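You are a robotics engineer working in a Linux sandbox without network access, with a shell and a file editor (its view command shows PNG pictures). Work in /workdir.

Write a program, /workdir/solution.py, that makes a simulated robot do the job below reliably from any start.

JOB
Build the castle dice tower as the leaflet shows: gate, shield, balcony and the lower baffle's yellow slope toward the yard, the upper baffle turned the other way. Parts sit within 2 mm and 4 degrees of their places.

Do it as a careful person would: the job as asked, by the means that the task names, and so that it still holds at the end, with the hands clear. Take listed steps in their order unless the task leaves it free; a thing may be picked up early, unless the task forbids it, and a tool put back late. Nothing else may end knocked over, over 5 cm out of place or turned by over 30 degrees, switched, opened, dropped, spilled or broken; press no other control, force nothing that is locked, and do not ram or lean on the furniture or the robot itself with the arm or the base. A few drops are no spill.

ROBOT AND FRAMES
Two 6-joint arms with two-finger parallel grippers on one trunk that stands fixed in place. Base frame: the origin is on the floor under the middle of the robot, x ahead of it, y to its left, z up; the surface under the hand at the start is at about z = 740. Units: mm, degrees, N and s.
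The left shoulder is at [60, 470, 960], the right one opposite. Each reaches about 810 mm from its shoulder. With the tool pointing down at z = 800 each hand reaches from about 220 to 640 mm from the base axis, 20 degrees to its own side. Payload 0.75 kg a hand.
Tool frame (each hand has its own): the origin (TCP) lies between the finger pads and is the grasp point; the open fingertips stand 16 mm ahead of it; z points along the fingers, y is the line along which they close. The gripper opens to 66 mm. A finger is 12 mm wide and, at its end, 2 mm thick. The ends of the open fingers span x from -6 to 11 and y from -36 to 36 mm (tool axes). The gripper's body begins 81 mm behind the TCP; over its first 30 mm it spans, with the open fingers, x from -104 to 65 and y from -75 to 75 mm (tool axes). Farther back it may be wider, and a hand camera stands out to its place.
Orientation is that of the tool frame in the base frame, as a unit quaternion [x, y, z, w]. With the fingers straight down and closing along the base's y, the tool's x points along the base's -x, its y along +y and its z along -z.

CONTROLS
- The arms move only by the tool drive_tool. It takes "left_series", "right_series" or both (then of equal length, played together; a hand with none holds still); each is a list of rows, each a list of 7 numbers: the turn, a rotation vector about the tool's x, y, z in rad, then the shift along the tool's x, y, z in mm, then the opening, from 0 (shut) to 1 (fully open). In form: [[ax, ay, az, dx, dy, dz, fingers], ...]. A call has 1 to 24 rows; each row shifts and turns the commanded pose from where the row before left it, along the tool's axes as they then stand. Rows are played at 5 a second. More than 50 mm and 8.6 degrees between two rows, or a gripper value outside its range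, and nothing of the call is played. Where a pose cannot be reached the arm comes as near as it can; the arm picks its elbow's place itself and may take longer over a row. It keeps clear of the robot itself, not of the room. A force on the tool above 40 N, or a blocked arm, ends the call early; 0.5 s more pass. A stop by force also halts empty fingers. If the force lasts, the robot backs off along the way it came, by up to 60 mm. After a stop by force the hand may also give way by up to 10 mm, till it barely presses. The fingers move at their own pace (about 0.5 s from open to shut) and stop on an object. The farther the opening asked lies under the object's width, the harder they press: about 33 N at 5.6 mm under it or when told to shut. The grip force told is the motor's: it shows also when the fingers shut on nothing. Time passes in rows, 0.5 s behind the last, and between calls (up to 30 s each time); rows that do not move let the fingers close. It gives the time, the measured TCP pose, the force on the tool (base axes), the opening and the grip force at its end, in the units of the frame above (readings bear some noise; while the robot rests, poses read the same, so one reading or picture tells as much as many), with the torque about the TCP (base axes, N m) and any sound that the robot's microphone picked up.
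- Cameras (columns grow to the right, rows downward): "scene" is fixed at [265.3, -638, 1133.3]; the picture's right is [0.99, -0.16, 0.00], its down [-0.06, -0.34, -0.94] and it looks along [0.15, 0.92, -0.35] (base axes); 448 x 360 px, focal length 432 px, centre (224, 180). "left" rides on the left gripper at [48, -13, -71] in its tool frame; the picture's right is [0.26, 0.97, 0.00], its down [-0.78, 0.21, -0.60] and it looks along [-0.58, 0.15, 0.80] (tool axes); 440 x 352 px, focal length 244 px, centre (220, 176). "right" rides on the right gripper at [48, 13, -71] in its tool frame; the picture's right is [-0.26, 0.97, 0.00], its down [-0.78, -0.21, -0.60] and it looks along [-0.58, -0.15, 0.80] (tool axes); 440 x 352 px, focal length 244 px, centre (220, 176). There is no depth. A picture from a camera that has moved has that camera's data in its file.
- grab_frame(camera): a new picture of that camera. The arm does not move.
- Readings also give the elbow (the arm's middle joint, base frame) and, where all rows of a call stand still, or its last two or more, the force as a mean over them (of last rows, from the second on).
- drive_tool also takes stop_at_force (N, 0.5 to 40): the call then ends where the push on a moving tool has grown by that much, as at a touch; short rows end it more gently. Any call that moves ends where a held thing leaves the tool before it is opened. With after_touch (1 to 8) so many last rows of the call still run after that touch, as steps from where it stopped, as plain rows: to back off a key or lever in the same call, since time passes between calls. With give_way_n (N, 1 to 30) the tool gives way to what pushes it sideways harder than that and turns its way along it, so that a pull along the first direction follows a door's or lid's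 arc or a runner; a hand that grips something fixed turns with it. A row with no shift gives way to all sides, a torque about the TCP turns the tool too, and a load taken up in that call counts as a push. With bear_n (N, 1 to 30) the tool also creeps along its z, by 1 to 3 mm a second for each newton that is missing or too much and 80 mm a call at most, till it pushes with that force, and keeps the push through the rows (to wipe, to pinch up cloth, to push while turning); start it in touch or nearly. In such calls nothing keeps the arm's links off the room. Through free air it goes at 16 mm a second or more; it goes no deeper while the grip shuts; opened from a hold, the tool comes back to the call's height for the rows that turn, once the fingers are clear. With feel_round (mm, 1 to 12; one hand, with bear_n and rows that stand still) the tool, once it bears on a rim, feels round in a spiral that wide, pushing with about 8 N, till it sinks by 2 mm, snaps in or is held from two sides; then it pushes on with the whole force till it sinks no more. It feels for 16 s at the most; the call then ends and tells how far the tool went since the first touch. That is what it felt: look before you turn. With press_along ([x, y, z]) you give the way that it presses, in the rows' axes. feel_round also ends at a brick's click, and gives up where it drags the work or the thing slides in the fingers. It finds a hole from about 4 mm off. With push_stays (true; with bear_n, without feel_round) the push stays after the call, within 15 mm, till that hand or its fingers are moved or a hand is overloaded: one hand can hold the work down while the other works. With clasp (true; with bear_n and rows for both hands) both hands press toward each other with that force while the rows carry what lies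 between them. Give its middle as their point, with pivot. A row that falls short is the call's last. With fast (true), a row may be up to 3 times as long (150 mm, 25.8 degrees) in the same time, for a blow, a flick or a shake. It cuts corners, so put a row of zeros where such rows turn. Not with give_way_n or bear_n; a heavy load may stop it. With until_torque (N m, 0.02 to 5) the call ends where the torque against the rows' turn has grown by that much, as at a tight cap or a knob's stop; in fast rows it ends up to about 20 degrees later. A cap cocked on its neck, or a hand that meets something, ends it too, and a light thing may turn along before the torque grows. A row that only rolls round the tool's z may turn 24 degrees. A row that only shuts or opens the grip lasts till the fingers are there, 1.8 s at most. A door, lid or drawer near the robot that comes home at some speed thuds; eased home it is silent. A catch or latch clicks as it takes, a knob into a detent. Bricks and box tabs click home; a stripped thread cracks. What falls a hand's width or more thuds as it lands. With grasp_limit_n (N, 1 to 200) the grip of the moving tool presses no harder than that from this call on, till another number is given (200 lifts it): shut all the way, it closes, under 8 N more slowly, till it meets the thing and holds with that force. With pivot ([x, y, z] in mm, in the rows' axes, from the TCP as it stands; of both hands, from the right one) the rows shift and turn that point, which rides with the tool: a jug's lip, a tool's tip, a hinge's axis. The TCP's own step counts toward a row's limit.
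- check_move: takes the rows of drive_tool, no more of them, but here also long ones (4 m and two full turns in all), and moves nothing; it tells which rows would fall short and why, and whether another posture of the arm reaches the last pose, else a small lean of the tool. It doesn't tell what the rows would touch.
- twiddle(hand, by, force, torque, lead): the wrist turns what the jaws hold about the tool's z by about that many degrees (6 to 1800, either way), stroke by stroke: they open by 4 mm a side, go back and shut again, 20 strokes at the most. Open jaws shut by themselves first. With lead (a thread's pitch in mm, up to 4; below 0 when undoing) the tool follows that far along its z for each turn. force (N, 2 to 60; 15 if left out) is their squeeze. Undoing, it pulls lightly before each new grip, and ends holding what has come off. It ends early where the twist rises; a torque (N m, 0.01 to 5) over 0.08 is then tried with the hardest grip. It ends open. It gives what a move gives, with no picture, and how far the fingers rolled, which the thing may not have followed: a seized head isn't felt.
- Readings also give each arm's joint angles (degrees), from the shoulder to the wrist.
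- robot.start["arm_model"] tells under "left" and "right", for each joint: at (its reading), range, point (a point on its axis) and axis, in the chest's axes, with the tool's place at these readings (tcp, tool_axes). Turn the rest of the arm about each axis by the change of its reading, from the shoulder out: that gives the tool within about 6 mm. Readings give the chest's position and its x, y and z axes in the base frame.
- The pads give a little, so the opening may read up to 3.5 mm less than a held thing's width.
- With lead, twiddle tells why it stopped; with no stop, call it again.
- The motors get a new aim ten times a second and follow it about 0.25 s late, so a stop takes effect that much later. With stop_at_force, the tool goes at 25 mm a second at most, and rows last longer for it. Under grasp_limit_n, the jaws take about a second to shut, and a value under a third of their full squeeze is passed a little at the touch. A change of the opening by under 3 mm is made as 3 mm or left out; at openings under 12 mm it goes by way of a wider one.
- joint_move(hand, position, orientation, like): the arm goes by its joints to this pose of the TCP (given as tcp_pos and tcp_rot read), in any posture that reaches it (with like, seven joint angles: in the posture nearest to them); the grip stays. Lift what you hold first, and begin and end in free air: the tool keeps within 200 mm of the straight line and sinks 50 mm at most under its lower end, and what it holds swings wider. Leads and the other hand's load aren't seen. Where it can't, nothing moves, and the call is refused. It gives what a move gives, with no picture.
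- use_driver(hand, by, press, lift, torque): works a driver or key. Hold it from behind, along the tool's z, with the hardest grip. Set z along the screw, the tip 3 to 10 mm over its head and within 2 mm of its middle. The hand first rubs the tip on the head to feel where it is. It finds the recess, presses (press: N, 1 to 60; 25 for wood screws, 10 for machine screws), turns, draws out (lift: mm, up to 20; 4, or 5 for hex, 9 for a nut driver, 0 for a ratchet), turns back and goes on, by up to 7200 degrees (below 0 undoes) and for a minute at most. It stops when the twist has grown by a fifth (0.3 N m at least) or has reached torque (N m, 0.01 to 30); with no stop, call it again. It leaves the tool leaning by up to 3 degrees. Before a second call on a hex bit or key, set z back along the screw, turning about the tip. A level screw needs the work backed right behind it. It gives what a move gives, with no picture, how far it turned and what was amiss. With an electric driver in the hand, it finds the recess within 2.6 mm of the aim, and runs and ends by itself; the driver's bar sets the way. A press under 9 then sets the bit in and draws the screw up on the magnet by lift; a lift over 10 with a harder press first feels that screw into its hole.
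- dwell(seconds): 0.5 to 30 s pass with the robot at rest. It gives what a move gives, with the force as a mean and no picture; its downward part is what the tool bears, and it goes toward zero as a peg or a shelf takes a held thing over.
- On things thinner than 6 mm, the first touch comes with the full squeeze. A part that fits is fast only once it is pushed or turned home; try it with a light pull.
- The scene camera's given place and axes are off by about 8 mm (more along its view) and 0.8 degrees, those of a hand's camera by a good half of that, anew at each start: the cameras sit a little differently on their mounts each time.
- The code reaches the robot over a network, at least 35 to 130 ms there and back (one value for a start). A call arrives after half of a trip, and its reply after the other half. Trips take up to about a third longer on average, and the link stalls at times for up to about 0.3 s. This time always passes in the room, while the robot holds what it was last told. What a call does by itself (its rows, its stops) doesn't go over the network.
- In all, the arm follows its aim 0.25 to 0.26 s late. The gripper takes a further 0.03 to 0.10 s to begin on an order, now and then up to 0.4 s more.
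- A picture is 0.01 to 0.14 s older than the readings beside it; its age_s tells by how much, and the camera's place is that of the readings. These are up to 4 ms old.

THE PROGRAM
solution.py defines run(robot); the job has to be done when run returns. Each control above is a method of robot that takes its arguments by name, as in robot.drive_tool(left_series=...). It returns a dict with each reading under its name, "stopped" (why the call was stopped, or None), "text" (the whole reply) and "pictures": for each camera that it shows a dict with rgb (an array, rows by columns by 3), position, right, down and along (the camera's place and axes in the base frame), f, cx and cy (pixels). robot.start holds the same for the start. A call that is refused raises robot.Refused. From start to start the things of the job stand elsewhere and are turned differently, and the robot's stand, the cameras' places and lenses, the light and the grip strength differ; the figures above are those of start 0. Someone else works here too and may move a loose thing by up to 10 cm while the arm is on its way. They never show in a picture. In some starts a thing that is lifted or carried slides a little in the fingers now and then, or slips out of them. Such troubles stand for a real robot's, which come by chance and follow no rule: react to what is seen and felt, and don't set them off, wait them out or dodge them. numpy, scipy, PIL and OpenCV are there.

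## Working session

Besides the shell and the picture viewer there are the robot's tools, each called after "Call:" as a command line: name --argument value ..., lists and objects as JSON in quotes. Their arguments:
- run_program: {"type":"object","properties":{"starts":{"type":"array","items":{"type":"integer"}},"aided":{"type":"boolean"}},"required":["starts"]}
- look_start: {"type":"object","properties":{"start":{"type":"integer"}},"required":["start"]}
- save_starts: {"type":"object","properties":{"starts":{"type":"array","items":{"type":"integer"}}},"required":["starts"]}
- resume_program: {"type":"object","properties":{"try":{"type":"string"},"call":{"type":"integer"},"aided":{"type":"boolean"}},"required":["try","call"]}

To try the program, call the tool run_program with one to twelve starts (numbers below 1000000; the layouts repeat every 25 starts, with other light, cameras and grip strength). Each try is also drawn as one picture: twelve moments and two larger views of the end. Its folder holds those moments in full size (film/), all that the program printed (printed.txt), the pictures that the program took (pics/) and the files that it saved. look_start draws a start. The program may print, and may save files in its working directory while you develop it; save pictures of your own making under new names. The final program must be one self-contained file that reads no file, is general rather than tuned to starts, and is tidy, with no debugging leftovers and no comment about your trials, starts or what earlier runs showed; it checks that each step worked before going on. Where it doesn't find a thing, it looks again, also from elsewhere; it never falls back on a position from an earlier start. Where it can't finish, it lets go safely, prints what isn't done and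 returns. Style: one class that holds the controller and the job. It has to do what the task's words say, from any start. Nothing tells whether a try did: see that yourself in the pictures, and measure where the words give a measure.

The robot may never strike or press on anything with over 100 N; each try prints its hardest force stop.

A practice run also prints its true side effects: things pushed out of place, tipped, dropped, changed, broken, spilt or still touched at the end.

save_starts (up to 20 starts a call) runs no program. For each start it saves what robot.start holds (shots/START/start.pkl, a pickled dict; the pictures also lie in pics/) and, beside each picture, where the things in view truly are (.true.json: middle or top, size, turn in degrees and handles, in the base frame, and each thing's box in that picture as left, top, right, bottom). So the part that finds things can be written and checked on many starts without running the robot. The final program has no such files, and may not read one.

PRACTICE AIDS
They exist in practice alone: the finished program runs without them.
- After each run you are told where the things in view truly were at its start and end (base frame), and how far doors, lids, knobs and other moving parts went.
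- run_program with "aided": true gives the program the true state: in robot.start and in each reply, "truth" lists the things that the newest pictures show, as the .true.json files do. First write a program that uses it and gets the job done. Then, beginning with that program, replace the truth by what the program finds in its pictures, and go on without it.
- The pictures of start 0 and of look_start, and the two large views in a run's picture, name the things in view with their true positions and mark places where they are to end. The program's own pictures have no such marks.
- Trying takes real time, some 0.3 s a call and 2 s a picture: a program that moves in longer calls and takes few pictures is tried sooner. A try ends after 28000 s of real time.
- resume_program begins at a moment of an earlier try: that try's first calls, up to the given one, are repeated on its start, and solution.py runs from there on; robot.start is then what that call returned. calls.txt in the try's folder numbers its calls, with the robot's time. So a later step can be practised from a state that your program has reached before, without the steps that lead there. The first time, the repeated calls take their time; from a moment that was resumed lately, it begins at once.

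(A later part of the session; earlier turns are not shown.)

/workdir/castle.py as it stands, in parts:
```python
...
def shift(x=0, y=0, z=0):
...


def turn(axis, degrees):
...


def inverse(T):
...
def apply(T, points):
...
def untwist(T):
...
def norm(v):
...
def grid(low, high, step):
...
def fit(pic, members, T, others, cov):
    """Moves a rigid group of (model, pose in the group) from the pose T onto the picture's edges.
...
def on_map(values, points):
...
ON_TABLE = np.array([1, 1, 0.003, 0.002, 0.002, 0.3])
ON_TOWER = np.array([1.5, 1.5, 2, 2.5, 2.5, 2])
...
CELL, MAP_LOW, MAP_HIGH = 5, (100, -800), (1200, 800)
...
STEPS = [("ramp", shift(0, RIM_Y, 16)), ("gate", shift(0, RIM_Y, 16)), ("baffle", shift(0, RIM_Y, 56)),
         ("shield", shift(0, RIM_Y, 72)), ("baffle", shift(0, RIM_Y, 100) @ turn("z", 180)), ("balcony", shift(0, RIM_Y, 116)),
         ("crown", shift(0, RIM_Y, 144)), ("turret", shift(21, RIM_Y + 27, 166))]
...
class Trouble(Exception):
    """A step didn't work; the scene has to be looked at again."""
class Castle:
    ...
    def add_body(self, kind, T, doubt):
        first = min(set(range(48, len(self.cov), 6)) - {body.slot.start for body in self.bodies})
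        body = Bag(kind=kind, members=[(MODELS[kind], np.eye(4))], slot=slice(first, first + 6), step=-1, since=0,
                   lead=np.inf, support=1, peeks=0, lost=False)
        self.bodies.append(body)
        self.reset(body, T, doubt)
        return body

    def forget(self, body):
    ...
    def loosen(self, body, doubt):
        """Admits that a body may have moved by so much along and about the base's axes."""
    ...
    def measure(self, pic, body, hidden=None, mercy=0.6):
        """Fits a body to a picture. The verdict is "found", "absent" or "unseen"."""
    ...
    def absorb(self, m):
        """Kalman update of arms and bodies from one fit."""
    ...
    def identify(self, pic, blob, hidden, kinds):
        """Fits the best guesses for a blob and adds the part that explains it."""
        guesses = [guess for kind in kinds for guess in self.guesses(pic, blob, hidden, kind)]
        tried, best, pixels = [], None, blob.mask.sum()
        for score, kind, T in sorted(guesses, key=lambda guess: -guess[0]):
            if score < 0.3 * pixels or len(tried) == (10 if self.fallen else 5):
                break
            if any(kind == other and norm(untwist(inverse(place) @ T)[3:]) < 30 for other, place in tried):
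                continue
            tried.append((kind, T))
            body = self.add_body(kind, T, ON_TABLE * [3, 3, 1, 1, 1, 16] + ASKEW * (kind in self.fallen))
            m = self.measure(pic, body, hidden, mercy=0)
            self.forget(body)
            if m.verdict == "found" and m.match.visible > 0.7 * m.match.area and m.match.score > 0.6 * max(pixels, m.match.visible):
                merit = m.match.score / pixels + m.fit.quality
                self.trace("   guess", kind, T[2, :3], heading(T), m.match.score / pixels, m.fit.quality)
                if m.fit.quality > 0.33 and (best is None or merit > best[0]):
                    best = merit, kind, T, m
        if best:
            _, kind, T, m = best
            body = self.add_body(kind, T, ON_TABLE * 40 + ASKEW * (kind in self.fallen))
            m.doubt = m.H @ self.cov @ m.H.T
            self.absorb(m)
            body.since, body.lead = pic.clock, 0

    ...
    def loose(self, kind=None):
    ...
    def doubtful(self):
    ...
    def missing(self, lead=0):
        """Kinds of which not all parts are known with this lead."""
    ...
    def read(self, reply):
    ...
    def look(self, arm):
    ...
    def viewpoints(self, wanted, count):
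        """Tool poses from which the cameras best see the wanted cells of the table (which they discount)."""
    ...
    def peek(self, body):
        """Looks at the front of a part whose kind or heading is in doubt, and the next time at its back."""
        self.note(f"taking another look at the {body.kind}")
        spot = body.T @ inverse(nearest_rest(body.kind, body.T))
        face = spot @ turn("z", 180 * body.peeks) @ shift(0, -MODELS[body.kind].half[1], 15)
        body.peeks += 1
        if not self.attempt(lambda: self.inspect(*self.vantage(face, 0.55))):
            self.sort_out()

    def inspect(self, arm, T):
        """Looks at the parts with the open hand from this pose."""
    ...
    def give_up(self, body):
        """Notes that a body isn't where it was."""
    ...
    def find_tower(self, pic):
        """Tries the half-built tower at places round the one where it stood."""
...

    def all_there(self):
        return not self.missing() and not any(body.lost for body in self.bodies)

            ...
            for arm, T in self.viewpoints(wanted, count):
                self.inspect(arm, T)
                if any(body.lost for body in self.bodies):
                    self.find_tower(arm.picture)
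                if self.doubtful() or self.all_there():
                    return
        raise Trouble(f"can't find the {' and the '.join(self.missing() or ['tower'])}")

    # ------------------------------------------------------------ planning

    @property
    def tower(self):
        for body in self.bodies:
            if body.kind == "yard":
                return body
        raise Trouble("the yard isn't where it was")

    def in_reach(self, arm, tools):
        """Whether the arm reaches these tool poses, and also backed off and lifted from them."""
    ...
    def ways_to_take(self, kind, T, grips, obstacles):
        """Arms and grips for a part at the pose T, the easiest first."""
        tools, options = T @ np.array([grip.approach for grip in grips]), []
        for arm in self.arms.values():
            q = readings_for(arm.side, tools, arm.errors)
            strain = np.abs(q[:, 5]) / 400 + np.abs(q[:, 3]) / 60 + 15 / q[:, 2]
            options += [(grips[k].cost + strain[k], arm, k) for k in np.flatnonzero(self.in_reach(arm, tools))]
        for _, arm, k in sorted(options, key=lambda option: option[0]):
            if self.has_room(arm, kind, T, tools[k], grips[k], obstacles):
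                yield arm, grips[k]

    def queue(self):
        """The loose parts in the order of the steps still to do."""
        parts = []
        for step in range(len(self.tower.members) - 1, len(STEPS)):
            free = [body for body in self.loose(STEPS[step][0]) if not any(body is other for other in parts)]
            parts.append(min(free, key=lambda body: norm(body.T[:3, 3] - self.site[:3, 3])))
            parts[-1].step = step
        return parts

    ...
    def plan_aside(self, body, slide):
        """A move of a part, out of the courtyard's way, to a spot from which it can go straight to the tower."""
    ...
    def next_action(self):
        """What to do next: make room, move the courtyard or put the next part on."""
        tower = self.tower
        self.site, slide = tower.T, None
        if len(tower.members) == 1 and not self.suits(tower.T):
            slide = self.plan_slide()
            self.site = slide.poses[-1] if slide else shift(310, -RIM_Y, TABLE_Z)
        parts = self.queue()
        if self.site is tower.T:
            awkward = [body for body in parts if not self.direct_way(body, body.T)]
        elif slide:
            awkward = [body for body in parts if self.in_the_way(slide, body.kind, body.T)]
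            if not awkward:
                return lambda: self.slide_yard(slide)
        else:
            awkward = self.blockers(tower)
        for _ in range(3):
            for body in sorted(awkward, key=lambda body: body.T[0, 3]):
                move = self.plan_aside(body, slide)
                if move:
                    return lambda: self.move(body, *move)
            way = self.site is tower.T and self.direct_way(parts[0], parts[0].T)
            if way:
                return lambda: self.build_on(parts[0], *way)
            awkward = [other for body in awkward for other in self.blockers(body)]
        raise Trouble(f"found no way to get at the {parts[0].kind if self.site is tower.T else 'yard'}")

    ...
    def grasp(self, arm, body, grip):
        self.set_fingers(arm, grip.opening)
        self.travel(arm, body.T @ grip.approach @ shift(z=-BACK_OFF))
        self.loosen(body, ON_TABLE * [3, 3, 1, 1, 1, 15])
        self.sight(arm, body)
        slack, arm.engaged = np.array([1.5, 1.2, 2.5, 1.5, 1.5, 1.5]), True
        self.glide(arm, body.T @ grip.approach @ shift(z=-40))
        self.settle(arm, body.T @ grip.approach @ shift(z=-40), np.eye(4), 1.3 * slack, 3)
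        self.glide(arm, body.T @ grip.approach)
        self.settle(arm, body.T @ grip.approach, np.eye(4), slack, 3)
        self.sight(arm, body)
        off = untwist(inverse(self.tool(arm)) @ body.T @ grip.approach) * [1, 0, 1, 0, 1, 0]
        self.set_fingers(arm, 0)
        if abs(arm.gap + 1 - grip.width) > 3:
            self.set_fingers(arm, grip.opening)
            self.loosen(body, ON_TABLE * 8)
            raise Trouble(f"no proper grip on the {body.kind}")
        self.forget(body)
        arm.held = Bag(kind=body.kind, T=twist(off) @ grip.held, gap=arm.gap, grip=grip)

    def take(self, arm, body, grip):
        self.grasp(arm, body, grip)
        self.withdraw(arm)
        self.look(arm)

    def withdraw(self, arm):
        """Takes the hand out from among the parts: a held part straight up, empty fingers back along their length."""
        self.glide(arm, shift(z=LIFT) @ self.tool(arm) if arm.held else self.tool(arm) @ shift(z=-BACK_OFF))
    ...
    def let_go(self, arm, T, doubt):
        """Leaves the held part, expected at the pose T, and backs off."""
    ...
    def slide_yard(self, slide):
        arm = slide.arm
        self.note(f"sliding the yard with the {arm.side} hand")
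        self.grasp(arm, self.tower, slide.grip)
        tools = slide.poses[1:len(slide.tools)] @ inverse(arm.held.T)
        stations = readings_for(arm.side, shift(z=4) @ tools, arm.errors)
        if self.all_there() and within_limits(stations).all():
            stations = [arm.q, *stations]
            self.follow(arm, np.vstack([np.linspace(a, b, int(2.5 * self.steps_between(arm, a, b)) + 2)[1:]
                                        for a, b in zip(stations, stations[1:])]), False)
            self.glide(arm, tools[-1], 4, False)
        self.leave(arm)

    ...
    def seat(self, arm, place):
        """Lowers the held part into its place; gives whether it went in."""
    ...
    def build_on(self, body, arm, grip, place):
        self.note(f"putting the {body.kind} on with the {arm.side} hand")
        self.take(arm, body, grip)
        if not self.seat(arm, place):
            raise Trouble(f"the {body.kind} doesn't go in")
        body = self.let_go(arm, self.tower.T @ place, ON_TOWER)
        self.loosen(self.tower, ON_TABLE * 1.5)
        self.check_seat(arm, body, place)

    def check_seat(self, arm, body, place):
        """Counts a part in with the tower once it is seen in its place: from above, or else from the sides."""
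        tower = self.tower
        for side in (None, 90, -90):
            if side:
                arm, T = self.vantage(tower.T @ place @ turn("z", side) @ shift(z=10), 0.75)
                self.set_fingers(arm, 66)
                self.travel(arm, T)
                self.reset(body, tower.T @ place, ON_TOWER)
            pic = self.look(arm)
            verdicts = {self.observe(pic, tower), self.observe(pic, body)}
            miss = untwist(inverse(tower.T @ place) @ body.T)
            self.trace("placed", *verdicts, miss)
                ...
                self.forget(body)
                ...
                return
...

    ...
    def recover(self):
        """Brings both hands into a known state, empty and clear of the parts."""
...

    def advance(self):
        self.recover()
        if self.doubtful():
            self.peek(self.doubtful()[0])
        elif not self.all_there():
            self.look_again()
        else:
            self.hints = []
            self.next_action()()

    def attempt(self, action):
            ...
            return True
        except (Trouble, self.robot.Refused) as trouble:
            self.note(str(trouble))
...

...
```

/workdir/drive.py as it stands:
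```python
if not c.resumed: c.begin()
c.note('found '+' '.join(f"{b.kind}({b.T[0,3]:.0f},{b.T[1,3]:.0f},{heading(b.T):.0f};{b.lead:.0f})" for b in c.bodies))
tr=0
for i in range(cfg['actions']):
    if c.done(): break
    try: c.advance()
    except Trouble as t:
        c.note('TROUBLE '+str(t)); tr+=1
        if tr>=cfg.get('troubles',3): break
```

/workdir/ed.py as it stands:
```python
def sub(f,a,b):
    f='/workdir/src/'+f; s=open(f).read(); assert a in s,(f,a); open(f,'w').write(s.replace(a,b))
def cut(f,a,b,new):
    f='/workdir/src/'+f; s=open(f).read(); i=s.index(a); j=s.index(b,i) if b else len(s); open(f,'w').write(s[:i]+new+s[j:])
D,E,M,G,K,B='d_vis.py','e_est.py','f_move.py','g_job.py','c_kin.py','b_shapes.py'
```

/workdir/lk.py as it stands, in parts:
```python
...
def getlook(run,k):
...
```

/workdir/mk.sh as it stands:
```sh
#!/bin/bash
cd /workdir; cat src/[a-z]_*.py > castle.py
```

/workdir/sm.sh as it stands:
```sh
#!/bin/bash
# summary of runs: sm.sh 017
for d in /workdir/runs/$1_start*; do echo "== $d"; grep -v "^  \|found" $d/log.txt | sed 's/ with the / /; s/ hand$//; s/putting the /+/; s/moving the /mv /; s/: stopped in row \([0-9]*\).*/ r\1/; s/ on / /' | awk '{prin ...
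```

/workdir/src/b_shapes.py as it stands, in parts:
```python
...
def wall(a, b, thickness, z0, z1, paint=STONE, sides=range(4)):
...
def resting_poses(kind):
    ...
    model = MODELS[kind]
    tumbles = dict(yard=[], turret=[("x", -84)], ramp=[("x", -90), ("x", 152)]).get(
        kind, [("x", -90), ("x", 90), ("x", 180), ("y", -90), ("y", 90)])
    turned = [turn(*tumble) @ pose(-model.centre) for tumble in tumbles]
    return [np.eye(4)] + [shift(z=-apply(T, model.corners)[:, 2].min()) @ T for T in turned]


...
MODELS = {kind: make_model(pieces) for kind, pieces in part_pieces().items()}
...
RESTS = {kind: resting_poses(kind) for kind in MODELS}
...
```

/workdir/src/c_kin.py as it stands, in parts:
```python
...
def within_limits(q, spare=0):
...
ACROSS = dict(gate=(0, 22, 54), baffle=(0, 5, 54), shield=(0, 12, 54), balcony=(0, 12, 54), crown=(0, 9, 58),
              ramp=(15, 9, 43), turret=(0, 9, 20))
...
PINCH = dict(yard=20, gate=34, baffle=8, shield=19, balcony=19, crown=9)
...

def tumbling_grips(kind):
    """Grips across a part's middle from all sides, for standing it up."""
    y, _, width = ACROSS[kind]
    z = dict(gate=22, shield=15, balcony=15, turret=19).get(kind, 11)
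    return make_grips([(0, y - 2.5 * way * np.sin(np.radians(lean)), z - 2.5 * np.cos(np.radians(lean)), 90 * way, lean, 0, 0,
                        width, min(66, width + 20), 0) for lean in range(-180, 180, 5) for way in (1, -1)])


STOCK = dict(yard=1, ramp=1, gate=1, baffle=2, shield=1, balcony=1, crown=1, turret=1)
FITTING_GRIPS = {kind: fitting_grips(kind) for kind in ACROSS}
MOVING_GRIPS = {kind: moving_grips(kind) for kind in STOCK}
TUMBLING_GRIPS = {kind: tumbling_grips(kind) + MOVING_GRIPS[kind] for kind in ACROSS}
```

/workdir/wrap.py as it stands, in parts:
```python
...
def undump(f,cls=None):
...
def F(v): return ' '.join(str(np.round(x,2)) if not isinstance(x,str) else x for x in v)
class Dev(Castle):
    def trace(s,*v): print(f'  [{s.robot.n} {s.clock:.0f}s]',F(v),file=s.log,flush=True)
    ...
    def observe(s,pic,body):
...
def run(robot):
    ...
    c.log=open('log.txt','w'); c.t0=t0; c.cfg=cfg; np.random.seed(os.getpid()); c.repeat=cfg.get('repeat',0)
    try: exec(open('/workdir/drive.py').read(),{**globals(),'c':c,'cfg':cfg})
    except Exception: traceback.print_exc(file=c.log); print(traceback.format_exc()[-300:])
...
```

View /workdir/tmp/a.png

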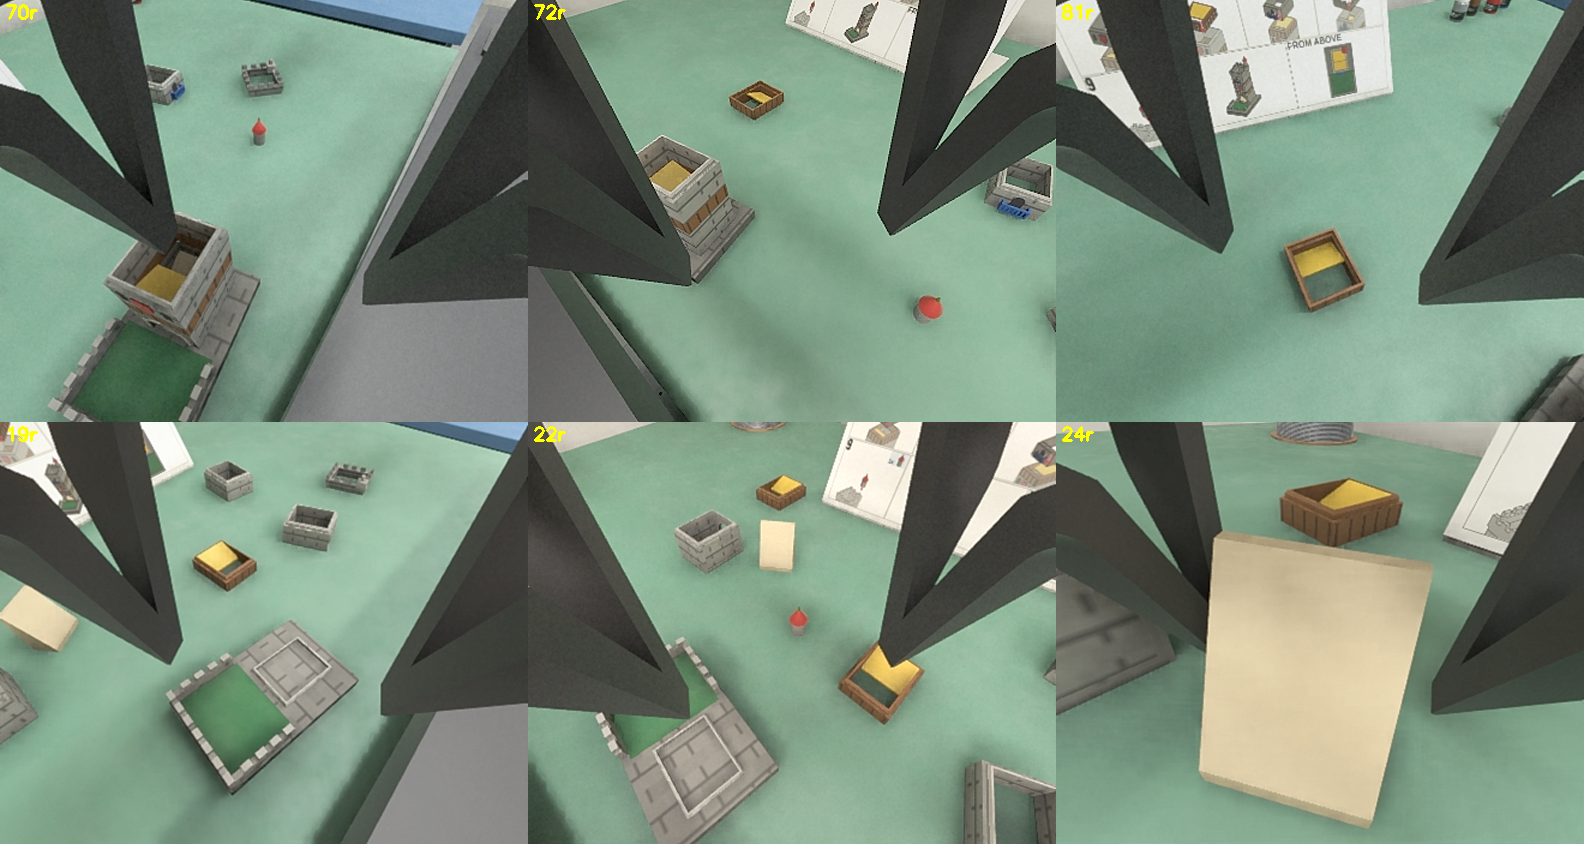

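```bash
cd /workdir && python - <<'E'
from ed import *
sub(E,'m = self.measure(pic, body, hidden, mercy=0)','m = self.measure(pic, body, hidden, mercy=0.4 * (kind in self.fallen))')
E
./mk.sh; python t27.py 028_start35 baffle 72 75 80 81; cat plan.py; cat > t28.py <<'E'
# righting planner stress test
from wrap import *
c=undump('runs/027_start25/ck0152.pkl'); c.fallen=set(); c.site=c.tower.T
rng=np.random.default_rng(int(sys.argv[1])); res={}
for kind in sys.argv[2:]:
  for ri,rest in enumerate(RESTS[kind]):
    if ri==0: continue
    for t in range(8):
        while True:
            xy=rng.uniform((280,-300),(600,300))
            if all(norm(xy-apply(b.T,b.members[0][0].centre)[:2])>(130 if b.kind=='yard' else 90) for b in c.bodies) and on_map(c.room,xy)>50: break
        b=c.add_body(kind,shift(*xy,740)@turn('z',rng.uniform(0,360))@rest,ON_TABLE); n=0; t0=time.time()
        while b.T[2,2]<0.8 and n<5:
            mv=c.plan_aside(b,None)
            if not mv: n=-n-1; break
            b.T=mv[2]; n+=1
        c.forget(b); res.setdefault((kind,ri),[]).append(n)
    print(kind,ri,res[kind,ri],'%.1fs'%(time.time()-t0),flush=True)
E
(timeout 550 python t28.py 0 turret ramp baffle > tmp/o1 2>&1 &  timeout 550 python t28.py 1 crown balcony gate > tmp/o2 2>&1; wait); cat tmp/o1 tmp/o2
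```

```text
look 72 0.3s [([500.0, 123.0, 751.0], -91.0, 180), ([288.0, -1.0, 806.0], -170.0, 0)]
look 75 0.6s [([500.0, 123.0, 751.0], -91.0, 180), ([288.0, -1.0, 806.0], -170.0, 0)]
look 80 1.0s [([500.0, 123.0, 751.0], -91.0, 180), ([288.0, -1.0, 806.0], -170.0, 0)]
   guess baffle [ 0.  0. -1.] -96.0 0.7 0.54
   guess baffle [0. 0. 1.] 84.0 0.64 0.48
   guess baffle [ 0.  0. -1.] 84.0 0.6 0.49
   => baffle [504.33 120.01 750.21] [ 0.    0.02 -1.  ] -92 lead 152 0.7
look 81 0.6s [([500.0, 123.0, 751.0], -91.0, 180), ([288.0, -1.0, 806.0], -170.0, 0)]
   guess baffle [ 0.  0. -1.] -96.0 0.73 0.55
   guess baffle [0. 0. 1.] 84.0 0.69 0.47
   => baffle [503.17 120.05 750.9 ] [ 0.07  0.01 -1.  ] -93 lead 263 0.78
# offline planner test on true layouts with maps from the survey logs
from h import *
import functools
def fake(s):
    L=pickle.load(open(f'/workdir/runs/008_start{s}/log.pkl','rb'))
    st=pickle.load(open(f'/workdir/shots/{s}/start.pkl','rb'))
    c=Castle(Bag(start=st))
    f=f'/workdir/tmp/surv{s}.pkl'
    if not os.path.exists(f):
        raw=[]
        for l in L:
            c.read(l['read']); arm=c.arms[l['cam']]; raw.append(Bag(arm=arm,q=arm.q,gap=66,shot=l['pic']))
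        for arm in c.arms.values():
            shots=[p.shot for p in raw if p.arm is arm]; arm.table=table_colour(shots)
            arm.mount=find_mount(make_picture(dict(shots[0],rgb=np.max([x['rgb'] for x in shots],0)),arm.table),arm.side,66)
        c.take_stock([c.develop(p) for p in raw])
        pickle.dump((c.backdrop,c.room,c.headroom,[(a.errors,a.mount) for a in c.arms.values()],[(b.kind,b.T) for b in c.bodies]),open(f,'wb'))
    c=Castle(Bag(start=st))
    c.backdrop,c.room,c.headroom,e,B=pickle.load(open(f,'rb'))
    for a,(er,m) in zip(c.arms.values(),e): a.errors=er; a.mount=m
    for k,T in B: c.add_body(k,T,ON_TABLE)
    for k,T in truth(s):
        if min(norm(T[:2,3]-b[1][:2,3]) for b in B)>40: c.add_body(k,T,ON_TABLE)
    return c
def gname(g):
    z=inverse(g.held)[:3,2]; return f"{'p' if g.width<10 else 'a'}{np.degrees(np.arccos(min(1,-z[2]))):.0f}/{g.cost:.1f}"
def sim(c):
    out=[]
    def move(body,arm,grip,T):
        out.append(f"{body.kind[:4]}:{arm.side[0]}{gname(grip)}>{T[0,3]:.0f},{T[1,3]:.0f},{heading(T):.0f}"); body.T=T
    def build(body,arm,grip,place):
        out.append(f"+{body.kind[:2]}{arm.side[0].upper()}{gname(grip)[1:-4] if grip.cost else ''}"); c.forget(body); c.tower.members.append((MODELS[body.kind],place))
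    def slide(sl):
        T=sl.poses[len(sl.tools)-1]; out.append(f"SLIDE{len(sl.tools)}:{sl.arm.side[0]}{gname(sl.grip)}>{T[0,3]:.0f},{T[1,3]:.0f},{heading(T):.0f}(sw{wrap(heading(T)-heading(c.tower.T)):.0f})"); c.tower.T=T
    c.slide_yard=slide; c.move=move; c.build_on=build
    try:
        for i in range(30):
            if c.done(): break
            c.next_action()()
    except Trouble as t: out.append('TROUBLE '+str(t))
    return out
if __name__=='__main__':
  for s in map(int,sys.argv[1:]):
    c=fake(s); t0=time.time(); out=sim(c)
    print(s,'%.0fs'%(time.time()-t0),' '.join(out),flush=True)
turret 1 [2, 1, 2, 1, 2, 1, 2, 2] 0.6s
ramp 1 [1, 1, 1, 1, 2, 2, 2, 2] 0.5s
ramp 2 [-1, -1, -1, -1, -1, -1, -1, -1] 8.7s
baffle 1 [1, 2, 2, 2, 1, 2, 2, 2] 0.8s
baffle 2 [1, 2, 2, 1, 1, 2, 1, 2] 6.6s
baffle 3 [4, 3, 3, 4, 4, 4, 3, 4] 13.7s
baffle 4 [-1, -1, 1, 1, 1, -1, -1, 1] 2.1s
baffle 5 [-1, 1, 1, 1, -1, 1, 1, -1] 0.1s
crown 1 [2, 1, 1, 1, 1, 1, 2, 2] 0.7s
crown 2 [1, 2, 1, 1, 1, 1, 2, 1] 1.0s
crown 3 [3, 3, 3, 3, 3, 3, 3, 3] 2.5s
crown 4 [-1, 1, 1, -1, 1, 1, 1, 1] 1.8s
crown 5 [1, -1, -1, 1, 1, 1, 1, 1] 2.5s
balcony 1 [1, 2, 1, 2, 1, 1, 2, 1] 0.3s
balcony 2 [2, 1, 2, 1, 1, 2, 1, 1] 0.2s
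balcony 3 [4, 2, 3, 2, 4, 2, 4, 4] 10.1s
balcony 4 [-1, -1, -1, -1, -1, 1, 1, -1] 2.6s
balcony 5 [-1, 1, -1, -1, 1, -1, -1, -1] 3.3s
gate 1 [2, 1, 2, 1, 2, 1, 1, 2] 0.5s
gate 2 [1, 2, 1, 1, 2, 2, 2, 1] 0.2s
gate 3 [2, 2, 2, 2, 2, 2, 3, 3] 4.5s
gate 4 [-1, -1, 1, -1, -1, -1, -1, 1] 1.8s
gate 5 [-1, -1, -1, -1, -1, 1, 1, -1] 3.5s
```

```bash
cd /workdir && python - <<'E'
from ed import *
cut(K,'def tumbling_grips(kind):','STOCK = dict(','''def tumbling_grips(kind):
    """Grips for a fallen part: across its middle from all round, and across the height of a side wall."""
    y, _, width = ACROSS[kind]
    z = dict(gate=22, shield=15, balcony=15, turret=19).get(kind, 11)
    ways = [(shift(0, y, z) @ turn("z", 90) @ turn("y", lean), width) for lean in range(0, 360, 5)]
    if kind in PINCH:
        height = 21 if kind == "crown" else 2 * MODELS[kind].half[2]
        ways += [(shift(19 * side, 0, height / 2) @ turn("z", 90 * side + lean) @ turn("x", -90), height - 1)
                 for side in (1, -1) for lean in (0, 20, -20)]
    tools = [(T @ turn("z", flip) @ shift(-3, 0, -13.5), width) for T, width in ways for flip in (0, 180)]
    return [Bag(held=inverse(T), approach=T, width=width, opening=min(66, width + 20), cost=0) for T, width in tools]


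''')
sub(B,'''    tumbles = dict(yard=[], turret=[("x", -84)], ramp=[("x", -90), ("x", 152)]).get(
        kind, [("x", -90), ("x", 90), ("x", 180), ("y", -90), ("y", 90)])
''','''    tumbles = [("x", -90), ("x", 90), ("x", 180), ("y", -90), ("y", 90)]
    tumbles = dict(yard=[], turret=[("x", -84)], ramp=tumbles[:1]).get(kind, tumbles)
''')
E
./mk.sh; sed -i 's/if ri==0: continue/if ri==0 or ri in (1,2) and kind!="turret": continue/' t28.py
(timeout 550 python t28.py 0 turret shield baffle > tmp/o1 2>&1 &  timeout 550 python t28.py 1 crown balcony gate > tmp/o2 2>&1; wait); cat tmp/o1 tmp/o2
```

```text
turret 1 [2, 1, 2, 1, 2, 1, 2, 2] 0.5s
shield 3 [3, 4, 3, 3, 4, 4, 4, 3] 3.6s
shield 4 [2, 1, 1, -1, 2, 1, 1, 1] 1.5s
shield 5 [2, 1, 2, 2, 2, 1, 2, 1] 2.1s
crown 3 [3, 3, 3, 3, 2, 2, 3, 3] 2.7s
crown 4 [1, 2, 1, 1, 1, 1, 1, 1] 2.3s
crown 5 [1, 2, 1, 2, 1, 1, 2, 2] 3.3s
balcony 3 [3, 4, 3, 2, 3, 4, 3, 3] 41.7s
balcony 4 [2, 2, 2, 1, 2, 2, 2, 2] 6.5s
balcony 5 [1, 1, 2, 2, 2, 2, 2, 2] 6.0s
gate 3 [3, 3, 2, 3, 2, 2, 2, 2] 4.3s
gate 4 [2, 2, 1, 2, 1, 2, 2, 2] 3.4s
```

```bash
cd /workdir && python - <<'E'
from ed import *
sub(G,'''            options += [(grips[k].cost + strain[k], arm, k) for k in np.flatnonzero(self.in_reach(arm, tools))]
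''','''            possible = self.in_reach(arm, tools) & (tools[:, 2, 2] < -0.55)
            options += [(grips[k].cost + strain[k], arm, k) for k in np.flatnonzero(possible)]
''')
E
./mk.sh; (timeout 400 python t28.py 0 baffle > tmp/o1 2>&1 &  timeout 400 python t28.py 1 shield gate > tmp/o2 2>&1; wait); cat tmp/o1 tmp/o2
```

```text
baffle 3 [3, 3, 3, 4, 3, 3, 3, 3] 5.4s
baffle 4 [1, 3, 1, 2, 1, 2, 2, 2] 1.1s
baffle 5 [1, 5, 1, -1, 1, 2, 5, 1] 0.3s
shield 3 [4, 4, 4, 4, 2, 2, 3, 3] 4.8s
shield 4 [2, 2, 2, 2, 1, 1, 1, 1] 0.8s
shield 5 [2, 2, 1, 2, 1, 1, 2, 2] 1.6s
gate 3 [2, 3, 2, 2, 3, 3, 3, 3] 12.3s
gate 4 [2, 2, 2, 1, 2, 2, 2, 2] 3.5s
gate 5 [1, 1, 2, 2, 2, 2, 2, 2] 1.6s
```

```bash
cd /workdir && python - <<'E'
from ed import *
cut(G,'    def all_there(self):','    # ------------------------------------------------------------ planning','''    def search_top(self, pic):
        """Tries whether the missing part of the next step has landed on the tower."""
        kind, place = STEPS[len(self.tower.members) - 1]
        if kind in self.missing():
            body = self.add_body(kind, self.tower.T @ place @ shift(z=3), 2.5 * ON_TOWER)
            m = self.measure(pic, body, mercy=0.3)
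            self.trace("   top", kind, m.verdict, *([m.fit.quality, m.match.score / m.match.visible, m.match.visible / m.match.area, m.offset] if m.verdict == "found" else []))
            if m.verdict == "found" and m.fit.quality > 0.38 and m.match.score > 0.7 * m.match.area:
                self.absorb(m)
            else:
                self.forget(body)

    def all_there(self):
        return not self.missing() and not any(body.lost for body in self.bodies)

    def look_again(self):
        """Searches for missing parts, first round the places where they were last."""
        cells = grid(MAP_LOW, MAP_HIGH, CELL)[::4, ::4]
        near = sum(np.exp(-(norm(cells - hint[:2]) / 110) ** 2) for hint in self.hints)
        wanted = (near + 0.02) * (self.backdrop[::4, ::4] == 0)
        for count in (2, 2, 4, 8):
            if count > 2:
                self.fallen |= set(self.missing()) - {"yard"}
            for arm, T in self.viewpoints(wanted, count):
                self.inspect(arm, T)
                if "yard" not in self.missing():
                    (self.find_tower if self.tower.lost else self.search_top)(arm.picture)
                if self.doubtful() or self.all_there():
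                    return
        raise Trouble(f"can't find the {' and the '.join(self.missing() or ['tower'])}")

''')
E
./mk.sh; cat > t29.py <<'E'
# search_top and find_tower offline
from wrap import *
from lk import getlook
rng=np.random.default_rng(0)
for run,ks in (('028_start26',range(125,133)),('028_start34',range(80,88)),('028_start35',range(70,78)),('028_start29',range(19,23))):
  for k in ks:
    out=f'{run[4:]} {k}'
    for pos in (0,1):
        c,pic=getlook(run,k); c.fallen=set(); G=[]; c.trace=lambda *v: G.append(v); t=c.tower
        if pos:
            if len(t.members)==1: continue
            t.members.pop()
        c.observe(pic,t); n=len(c.bodies); c.search_top(pic)
        out+=f" | {'pos' if pos else 'neg'} {len(c.bodies)-n} "+(F(G[0][2:6]) if G else '')
    c,pic=getlook(run,k); t=c.tower; T=t.T; a=rng.uniform(0,6.28); t.T=shift(80*np.cos(a),80*np.sin(a))@T@turn('z',rng.uniform(-15,15)); t.lost=True; t0=time.time()
    c.find_tower(pic); out+=f" | lost {t.lost} {untwist(inverse(T)@t.T)[[0,1,5]].round(0) if not t.lost else ''} {time.time()-t0:.0f}s"
    print(out,flush=True)
E
python t29.py
```

```text
start26 125 | neg 0 unseen | pos 0 found 0.54 0.93 0.5 | lost False [-1.  0.  0.] 2s
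start26 126 | neg 0 unseen | pos 0 unseen | lost False [-1.  1. -0.] 2s
start26 127 | neg 0 unseen | pos 0 found 0.54 0.94 0.75 | lost False [ 1. -1.  0.] 3s
start26 128 | neg 0 unseen | pos 0 unseen | lost True  1s
start26 129 | neg 0 unseen | pos 0 unseen | lost True  0s
start26 130 | neg 0 unseen | pos 0 found 0.3 0.93 0.29 | lost False [ 1. -0. -0.] 2s
start26 131 | neg 0 unseen | pos 0 unseen | lost True  1s
start26 132 | neg 0 absent | pos 0 absent | lost False [-0. -0.  0.] 2s
start34 80 | neg 0 absent | pos 1 found 0.55 0.87 1.0 | lost False [1. 1. 0.] 2s
start34 81 | neg 0 absent | pos 0 found 0.51 0.9 0.78 | lost False [-0.  0. -0.] 2s
start34 82 | neg 0 absent | pos 0 found 0.57 0.78 0.7 | lost False [ 0. -0. -0.] 2s
start34 83 | neg 0 absent | pos 1 found 0.57 0.84 1.0 | lost False [-0.  0.  0.] 2s
start34 84 | neg 0 unseen | pos 0 unseen | lost True  0s
start34 85 | neg 0 unseen | pos 0 unseen | lost True  1s
start34 86 | neg 0 absent | pos 0 found 0.57 0.89 0.78 | lost False [-0.  0. -0.] 2s
start34 87 | neg 0 absent | pos 0 found 0.52 0.88 0.7 | lost False [-0.  0. -0.] 2s
start35 70 | neg 0 absent | pos 1 found 0.52 0.89 0.82 | lost False [ 0.  1. -0.] 2s
start35 71 | neg 0 absent | pos 1 found 0.64 0.92 0.84 | lost True  3s
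start35 72 | neg 0 absent | pos 0 found 0.68 0.89 0.7 | lost False [1. 0. 0.] 1s
start35 73 | neg 0 absent | pos 1 found 0.64 0.9 1.0 | lost False [-0. -0. -0.] 1s
start35 74 | neg 0 unseen | pos 0 unseen | lost True  0s
start35 75 | neg 0 absent | pos 0 found 0.66 0.74 0.7 | lost False [ 0. -0.  0.] 2s
start35 76 | neg 0 unseen | pos 0 unseen | lost True  0s
start35 77 | neg 0 unseen | pos 0 unseen | lost True  1s
start29 19 | neg 0 absent | lost False [ 0. -1.  0.] 1s
start29 20 | neg 0 absent | lost False [-1. -1.  0.] 1s
start29 21 | neg 0 unseen | lost False [-0.  0. -0.] 1s
start29 22 | neg 0 absent | lost False [-1.  1.  0.] 1s
```

```bash
cd /workdir && python - <<'E'
from ed import *
sub(G,'m.match.score > 0.7 * m.match.area','m.match.score > 0.7 * m.match.visible')
sub(G,'''        raise Trouble(f"can't find the {' and''','''        self.hints = []
        raise Trouble(f"can't find the {' and''')
sub(G,'''        """The loose parts in the order of the steps still to do."""''','''        """The loose parts in the order of the steps still to do, up to the first that is missing."""''')
sub(G,'''            parts.append(min(free,''','''            if not free:
                break
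            parts.append(min(free,''')
sub(G,'''        if self.all_there() and within_limits(stations).all():''','''        if not self.hints and within_limits(stations).all():''')
sub(G,'''        elif not self.all_there():
            self.look_again()''','''        elif self.hints and not self.all_there() or not self.can_go_on():
            self.look_again()''')
sub(G,'''    def advance(self):''','''    def can_go_on(self):
        return "yard" not in self.missing() and not self.tower.lost and bool(self.loose(STEPS[len(self.tower.members) - 1][0]))

    def advance(self):''')
sub(G,'''            self.loosen(body, ON_TABLE * 8)
            raise Trouble(f"no proper grip''','''            self.loosen(body, ON_TABLE * 8)
            body.misses += 1
            if body.misses > 1:
                self.give_up(body)
            raise Trouble(f"no proper grip''')
sub(E,'peeks=0, lost=False','peeks=0, misses=0, lost=False')
sub(G,'''        self.withdraw(arm)
        self.look(arm)
''','''        self.withdraw(arm)
        self.look(arm)
        if arm.held.quality < 0.2:
            raise Trouble(f"the {body.kind} doesn't lie in the fingers as it should")
''')
cut(G,'''        if not self.seat(arm, place):''','''            if side:''','''        tower = self.tower
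        if not self.seat(arm, place):
            if len(tower.members) > 1:
                self.recover()
                _, below = tower.members.pop()
                self.check_seat(arm, self.add_body(STEPS[body.step - 1][0], tower.T @ below, ON_TOWER), below, (90, -90))
            raise Trouble(f"the {body.kind} doesn't go in")
        body = self.let_go(arm, tower.T @ place, ON_TOWER)
        self.loosen(tower, ON_TABLE * 1.5)
        self.check_seat(arm, body, place, (None, 90, -90))

    def check_seat(self, arm, body, place, sides):
        """Counts a part in with the tower once it is seen in its place, from above (None) or from a side."""
        tower = self.tower
        for side in sides:
''')
sub(G,'except (Trouble, self.robot.Refused) as trouble','except (Trouble, self.robot.Refused, ValueError, cv2.error) as trouble')
E
./mk.sh; python -c "import castle"; echo '{"actions":70,"troubles":10,"resume":"","repeat":0,"drop":{"ramp":0.3,"gate":0.3,"baffle":0.3,"shield":0.5,"balcony":0.7,"crown":0.7,"turret":0.9}}' > cfg.json; python - <<'E'
s=open('/workdir/drive.py').read()
s=s.replace("tr+=1\n","tr+=1+3*('t find' in str(t))\n")
open('/workdir/drive.py','w').write(s)
E
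rm -rf runs/01[0-9]_start*/look*.pkl runs/01[0-9]_start*/ck*.pkl; cat drive.py
```

```text
if not c.resumed: c.begin()
c.note('found '+' '.join(f"{b.kind}({b.T[0,3]:.0f},{b.T[1,3]:.0f},{heading(b.T):.0f};{b.lead:.0f})" for b in c.bodies))
tr=0
for i in range(cfg['actions']):
    if c.done(): break
    try: c.advance()
    except Trouble as t:
        c.note('TROUBLE '+str(t)); tr+=1+3*('t find' in str(t))
        if tr>=cfg.get('troubles',3): break
```

Call:
run_program --starts '[50,53,54,55,56,57]' --aided true

```text
start 50: the program ran to its end; ended at 699 s after 396 calls; force stops 0; side effects: none; picture: runs/029_start50/film.png
truly, at the start (base frame, mm): castle courtyard middle [342.0, 100.0, 754.0], turned 135.0 degrees; beige ramp middle [249.0, 256.0, 755.0], turned 52.0 degrees; gate storey middle [396.0, 261.0, 762.0], turned 37.0 degrees; baffle floor middle [483.0, 280.0, 750.0], turned 2.0 degrees; shield storey middle [535.0, -51.0, 756.0], turned 153.0 degrees; baffle floor middle [574.0, 348.0, 750.0], turned 16.0 degrees; balcony storey middle [377.0, -77.0, 756.0], turned -26.0 degrees; battlements middle [560.0, 172.0, 755.0], turned 74.0 degrees; red roofed turret middle [537.0, 104.0, 758.0], turned -86.0 degrees; leaflet middle [737.0, 80.0, 873.0], turned -91.0 degrees
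truly, at the end (base frame, mm): castle courtyard middle [310.0, 26.0, 754.0], turned 130.0 degrees; beige ramp middle [286.0, 6.0, 771.0], turned 130.0 degrees; gate storey middle [286.0, 6.0, 778.0], turned 130.0 degrees; baffle floor middle [286.0, 6.0, 806.0], turned 130.0 degrees; shield storey middle [286.0, 6.0, 828.0], turned 130.0 degrees; baffle floor middle [287.0, 5.0, 850.0], turned -50.0 degrees; balcony storey middle [290.0, 8.0, 872.0], turned 130.0 degrees; battlements middle [287.0, 6.0, 899.0], turned 131.0 degrees; red roofed turret middle [442.0, 92.0, 750.0], turned 92.0 degrees; leaflet middle [737.0, 80.0, 873.0], turned -91.0 degrees
calls 396 real 912 members [8]

start 53: the program ran to its end; ended at 777 s after 437 calls; force stops 0; side effects: none; picture: runs/029_start53/film.png
truly, at the start (base frame, mm): castle courtyard middle [402.0, 89.0, 754.0], turned -60.0 degrees; beige ramp middle [571.0, 122.0, 755.0], turned -114.0 degrees; gate storey middle [468.0, 265.0, 762.0], turned -49.0 degrees; baffle floor middle [610.0, -13.0, 750.0], turned -88.0 degrees; shield storey middle [503.0, -38.0, 756.0], turned 106.0 degrees; baffle floor middle [506.0, 362.0, 750.0], turned -65.0 degrees; balcony storey middle [378.0, -154.0, 756.0], turned 113.0 degrees; battlements middle [631.0, -209.0, 755.0], turned 180.0 degrees; red roofed turret middle [487.0, -189.0, 758.0], turned -50.0 degrees
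truly, at the end (base frame, mm): castle courtyard middle [280.0, -29.0, 754.0], turned -9.0 degrees; beige ramp middle [285.0, 2.0, 771.0], turned -9.0 degrees; gate storey middle [286.0, 2.0, 778.0], turned -9.0 degrees; baffle floor middle [286.0, 3.0, 806.0], turned -9.0 degrees; shield storey middle [286.0, 3.0, 828.0], turned -9.0 degrees; baffle floor middle [286.0, 3.0, 850.0], turned 171.0 degrees; balcony storey middle [285.0, -2.0, 872.0], turned -9.0 degrees; battlements middle [285.0, 2.0, 899.0], turned -9.0 degrees; red roofed turret middle [311.0, 25.0, 924.0], turned -110.0 degrees
calls 437 real 1044 members [9]

start 54: the program ran to its end; ended at 809 s after 465 calls; force stops 0; side effects: none; picture: runs/029_start54/film.png
truly, at the start (base frame, mm): castle courtyard middle [356.0, 58.0, 754.0], turned 174.0 degrees; beige ramp middle [589.0, 313.0, 755.0], turned -98.0 degrees; gate storey middle [478.0, 212.0, 762.0], turned 88.0 degrees; baffle floor middle [449.0, -74.0, 750.0], turned 88.0 degrees; shield storey middle [407.0, -207.0, 756.0], turned 111.0 degrees; baffle floor middle [644.0, 237.0, 750.0], turned 88.0 degrees; balcony storey middle [598.0, -228.0, 756.0], turned 82.0 degrees; battlements middle [561.0, -56.0, 755.0], turned 163.0 degrees; red roofed turret middle [446.0, 30.0, 758.0], turned 38.0 degrees
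truly, at the end (base frame, mm): castle courtyard middle [287.0, 34.0, 754.0], turned 180.0 degrees; gate storey middle [287.0, 3.0, 778.0], turned 180.0 degrees; baffle floor middle [287.0, 3.0, 806.0], turned 180.0 degrees; shield storey middle [288.0, 3.0, 828.0], turned 180.0 degrees; baffle floor middle [288.0, 3.0, 850.0], turned 0.0 degrees; balcony storey middle [288.0, 8.0, 872.0], turned 180.0 degrees; battlements middle [288.0, 3.0, 899.0], turned 180.0 degrees; red roofed turret middle [266.0, -23.0, 924.0], turned -70.0 degrees
calls 465 real 1113 members [9]

start 55: the program ran to its end; ended at 701 s after 415 calls; force stops 0; side effects: none; picture: runs/029_start55/film.png
truly, at the start (base frame, mm): castle courtyard middle [561.0, 202.0, 754.0], turned -72.0 degrees; beige ramp middle [329.0, 141.0, 755.0], turned 69.0 degrees; gate storey middle [287.0, 242.0, 762.0], turned -134.0 degrees; baffle floor middle [487.0, 389.0, 750.0], turned 138.0 degrees; shield storey middle [422.0, -75.0, 756.0], turned -178.0 degrees; baffle floor middle [607.0, 410.0, 750.0], turned 126.0 degrees; balcony storey middle [506.0, -147.0, 756.0], turned 57.0 degrees; battlements middle [440.0, 24.0, 755.0], turned 7.0 degrees; red roofed turret middle [322.0, -101.0, 758.0], turned 145.0 degrees
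truly, at the end (base frame, mm): castle courtyard middle [296.0, 42.0, 754.0], turned -180.0 degrees; beige ramp middle [297.0, 10.0, 771.0], turned -180.0 degrees; gate storey middle [296.0, 10.0, 778.0], turned -180.0 degrees; baffle floor middle [297.0, 10.0, 806.0], turned -180.0 degrees; shield storey middle [297.0, 10.0, 828.0], turned 180.0 degrees; baffle floor middle [297.0, 10.0, 850.0], turned 0.0 degrees; balcony storey middle [297.0, 14.0, 872.0], turned 180.0 degrees; battlements middle [297.0, 10.0, 899.0], turned -180.0 degrees; red roofed turret middle [275.0, -17.0, 924.0], turned 42.0 degrees
calls 415 real 997 members [9]

start 56: the program ran to its end; ended at 832 s after 467 calls; force stops 0; side effects: none; picture: runs/029_start56/film.png
truly, at the start (base frame, mm): castle courtyard middle [494.0, -113.0, 754.0], turned 175.0 degrees; beige ramp middle [504.0, -258.0, 755.0], turned -62.0 degrees; gate storey middle [564.0, 226.0, 762.0], turned 51.0 degrees; baffle floor middle [339.0, 9.0, 750.0], turned 48.0 degrees; shield storey middle [306.0, -138.0, 756.0], turned -154.0 degrees; baffle floor middle [523.0, 77.0, 750.0], turned -37.0 degrees; balcony storey middle [439.0, -371.0, 756.0], turned 11.0 degrees; battlements middle [553.0, -354.0, 755.0], turned 11.0 degrees; red roofed turret middle [593.0, -72.0, 758.0], turned -77.0 degrees; leaflet middle [775.0, -209.0, 873.0], turned -106.0 degrees
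truly, at the end (base frame, mm): castle courtyard middle [321.0, 20.0, 754.0], turned 130.0 degrees; gate storey middle [297.0, 0.0, 778.0], turned 130.0 degrees; baffle floor middle [297.0, 0.0, 806.0], turned 130.0 degrees; shield storey middle [297.0, 0.0, 828.0], turned 130.0 degrees; baffle floor middle [297.0, 1.0, 850.0], turned -49.0 degrees; balcony storey middle [300.0, 3.0, 872.0], turned 131.0 degrees; battlements middle [297.0, 0.0, 899.0], turned 131.0 degrees; red roofed turret middle [263.0, -1.0, 924.0], turned 149.0 degrees
calls 467 real 1116 members [9]

start 57: the program ran to its end; ended at 416 s after 228 calls; force stops 0; side effects: none; picture: runs/029_start57/film.png
truly, at the start (base frame, mm): castle courtyard middle [567.0, 51.0, 754.0], turned -75.0 degrees; beige ramp middle [347.0, -110.0, 755.0], turned -6.0 degrees; gate storey middle [519.0, 236.0, 762.0], turned 45.0 degrees; baffle floor middle [615.0, -88.0, 750.0], turned -103.0 degrees; shield storey middle [556.0, -260.0, 756.0], turned -82.0 degrees; baffle floor middle [571.0, 390.0, 750.0], turned 31.0 degrees; balcony storey middle [515.0, -147.0, 756.0], turned -109.0 degrees; battlements middle [421.0, 139.0, 755.0], turned 157.0 degrees; red roofed turret middle [434.0, 41.0, 758.0], turned -32.0 degrees
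truly, at the end (base frame, mm): castle courtyard middle [567.0, 51.0, 754.0], turned -75.0 degrees; beige ramp middle [347.0, -110.0, 755.0], turned -6.0 degrees; gate storey middle [519.0, 236.0, 762.0], turned 45.0 degrees; baffle floor middle [615.0, -88.0, 750.0], turned -103.0 degrees; shield storey middle [556.0, -260.0, 756.0], turned -82.0 degrees; baffle floor middle [571.0, 390.0, 750.0], turned 31.0 degrees; balcony storey middle [515.0, -147.0, 756.0], turned -109.0 degrees; battlements middle [421.0, 139.0, 755.0], turned 157.0 degrees; red roofed turret middle [434.0, 41.0, 758.0], turned -32.0 degrees
calls 228 real 492 members [1]
```

```bash
cd /workdir && ./sm.sh 029 | sed 's/[0-9]* DROP | [0-9]* TROUBLE the [a-z]* slipped out of the [a-z]*/DROP/g; s/taking another look at the/peek/g'; python tries.py 029
```

```text
== /workdir/runs/029_start50
32 sliding the yard left | 46 mv balcony right | 56 DROP | 64 +ramp left | 96 +gate left | DROP | 115 peek gate | 119 +gate left | 152 +baffle left | DROP | 168 +baffle left | 195 +shield right | 227 +baffle left | 253 +balcony right | 279 +crown left | DROP | 304 peek crown | 307 +crown left | 333 +turret left | DROP | 354 mv turret left | 358 TROUBLE the turret isn't where it was | 361 mv turret left | 364 TROUBLE the turret isn't where it was | 367 mv turret left | 370 TROUBLE the turret isn't where it was | 373 mv turret left | 379 TROUBLE the turret isn't where it was | 383 mv turret left | 389 TROUBLE the turret isn't where it was | 393 mv turret left | 396 TROUBLE the turret isn't where it was | 396 end | 
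== /workdir/runs/029_start53
32 sliding the yard left | 47 mv crown right | DROP | 66 peek crown | 68 +ramp left | 111 +gate left | 138 mv shield right | DROP | 158 peek shield | 161 mv shield right | 185 mv baffle right | 205 +baffle left | 230 +shield right | 258 +baffle left | 282 +balcony right | DROP | 297 +balcony right | 321 +crown right | 346 +turret right | DROP | 370 mv turret right | 384 TROUBLE the turret slipped out of the right | 388 mv turret right | 407 +turret right | 437 end | 
== /workdir/runs/029_start54
32 peek shield | 35 peek shield | 39 sliding the yard left | 53 mv crown right | 72 +ramp left | 100 +gate left | DROP | 121 +gate left | 155 +baffle right | 178 +shield right | 202 +baffle left | DROP | 221 mv baffle left | 243 +baffle left | 266 +balcony right | DROP | 289 peek balcony | 292 +balcony right | 333 +crown right | DROP | 347 peek crown | 350 +crown right | 383 +turret left | DROP | 402 mv turret left | 422 mv turret left | 440 +turret left | 465 end | 
== /workdir/runs/029_start55
32 mv ramp left | 49 mv crown left | 67 sliding the yard left | 81 +ramp left | 97 TROUBLE the yard isn't where it was | 108 +ramp left | 136 +gate left | 178 +baffle left | 201 +shield right | 226 +baffle left | 252 +balcony right | DROP | 270 peek balcony | 274 +balcony right | 298 +crown left | 320 +turret right | DROP | 336 mv turret right | 357 mv turret right | 366 TROUBLE the turret slipped out of the right | 374 mv turret right | 395 +turret right | 415 end | 
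== /workdir/runs/029_start56
32 mv baffle left | 52 sliding the yard right | 68 mv baffle left | DROP | 84 mv turret right | DROP | 104 mv turret right | 127 mv baffle left | 152 +ramp right | DROP | 175 +ramp right | 202 +gate left | 240 +baffle left | 266 +shield right | DROP | 282 peek shield | 284 mv shield right | 308 +shield right | 332 +baffle left | 359 +balcony right | 385 +crown right | DROP | 407 peek crown | 411 +crown right | 436 +turret right | 467 end | 
== /workdir/runs/029_start57
32 still looking for: ramp | 46 still looking for: ramp | 60 still looking for: ramp | 74 still looking for: ramp | 112 TROUBLE can't find the ramp | 150 TROUBLE can't find the ramp | 188 peek ramp | 228 TROUBLE can't find the ramp | 228 end | 
029_start50 ram+1.8 gat+0.5 baf+0.4 shi+1.0 baf+0.5 bal+0.4 cro+-0.0
029_start53 ram-5.1@98 ram+1.8 gat+1.3 baf+2.2 shi+0.4 baf+0.7 bal+0.5 cro+-0.4 tur-6.7@428 tur+1.0
029_start54 ram+2.9 gat+1.0 baf+1.0 shi+1.1 baf+0.5 bal-6.1@319 bal+0.9 cro+0.0 tur+1.1
029_start55 ram+2.5 gat-25.8@162 gat+0.7 baf+0.6 shi+0.6 baf+0.6 bal+1.0 cro+0.4 tur+0.0
029_start56 ram+2.6 gat+0.9 baf+0.6 shi+0.5 baf+0.7 bal+1.4 cro+-0.3 tur-8.2@457 tur+0.5
029_start57 
{'ramp': '5/6', 'gate': '5/6', 'baffle': '10/10', 'shield': '5/5', 'balcony': '5/6', 'crown': '5/5', 'turret': '4/6'}
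```

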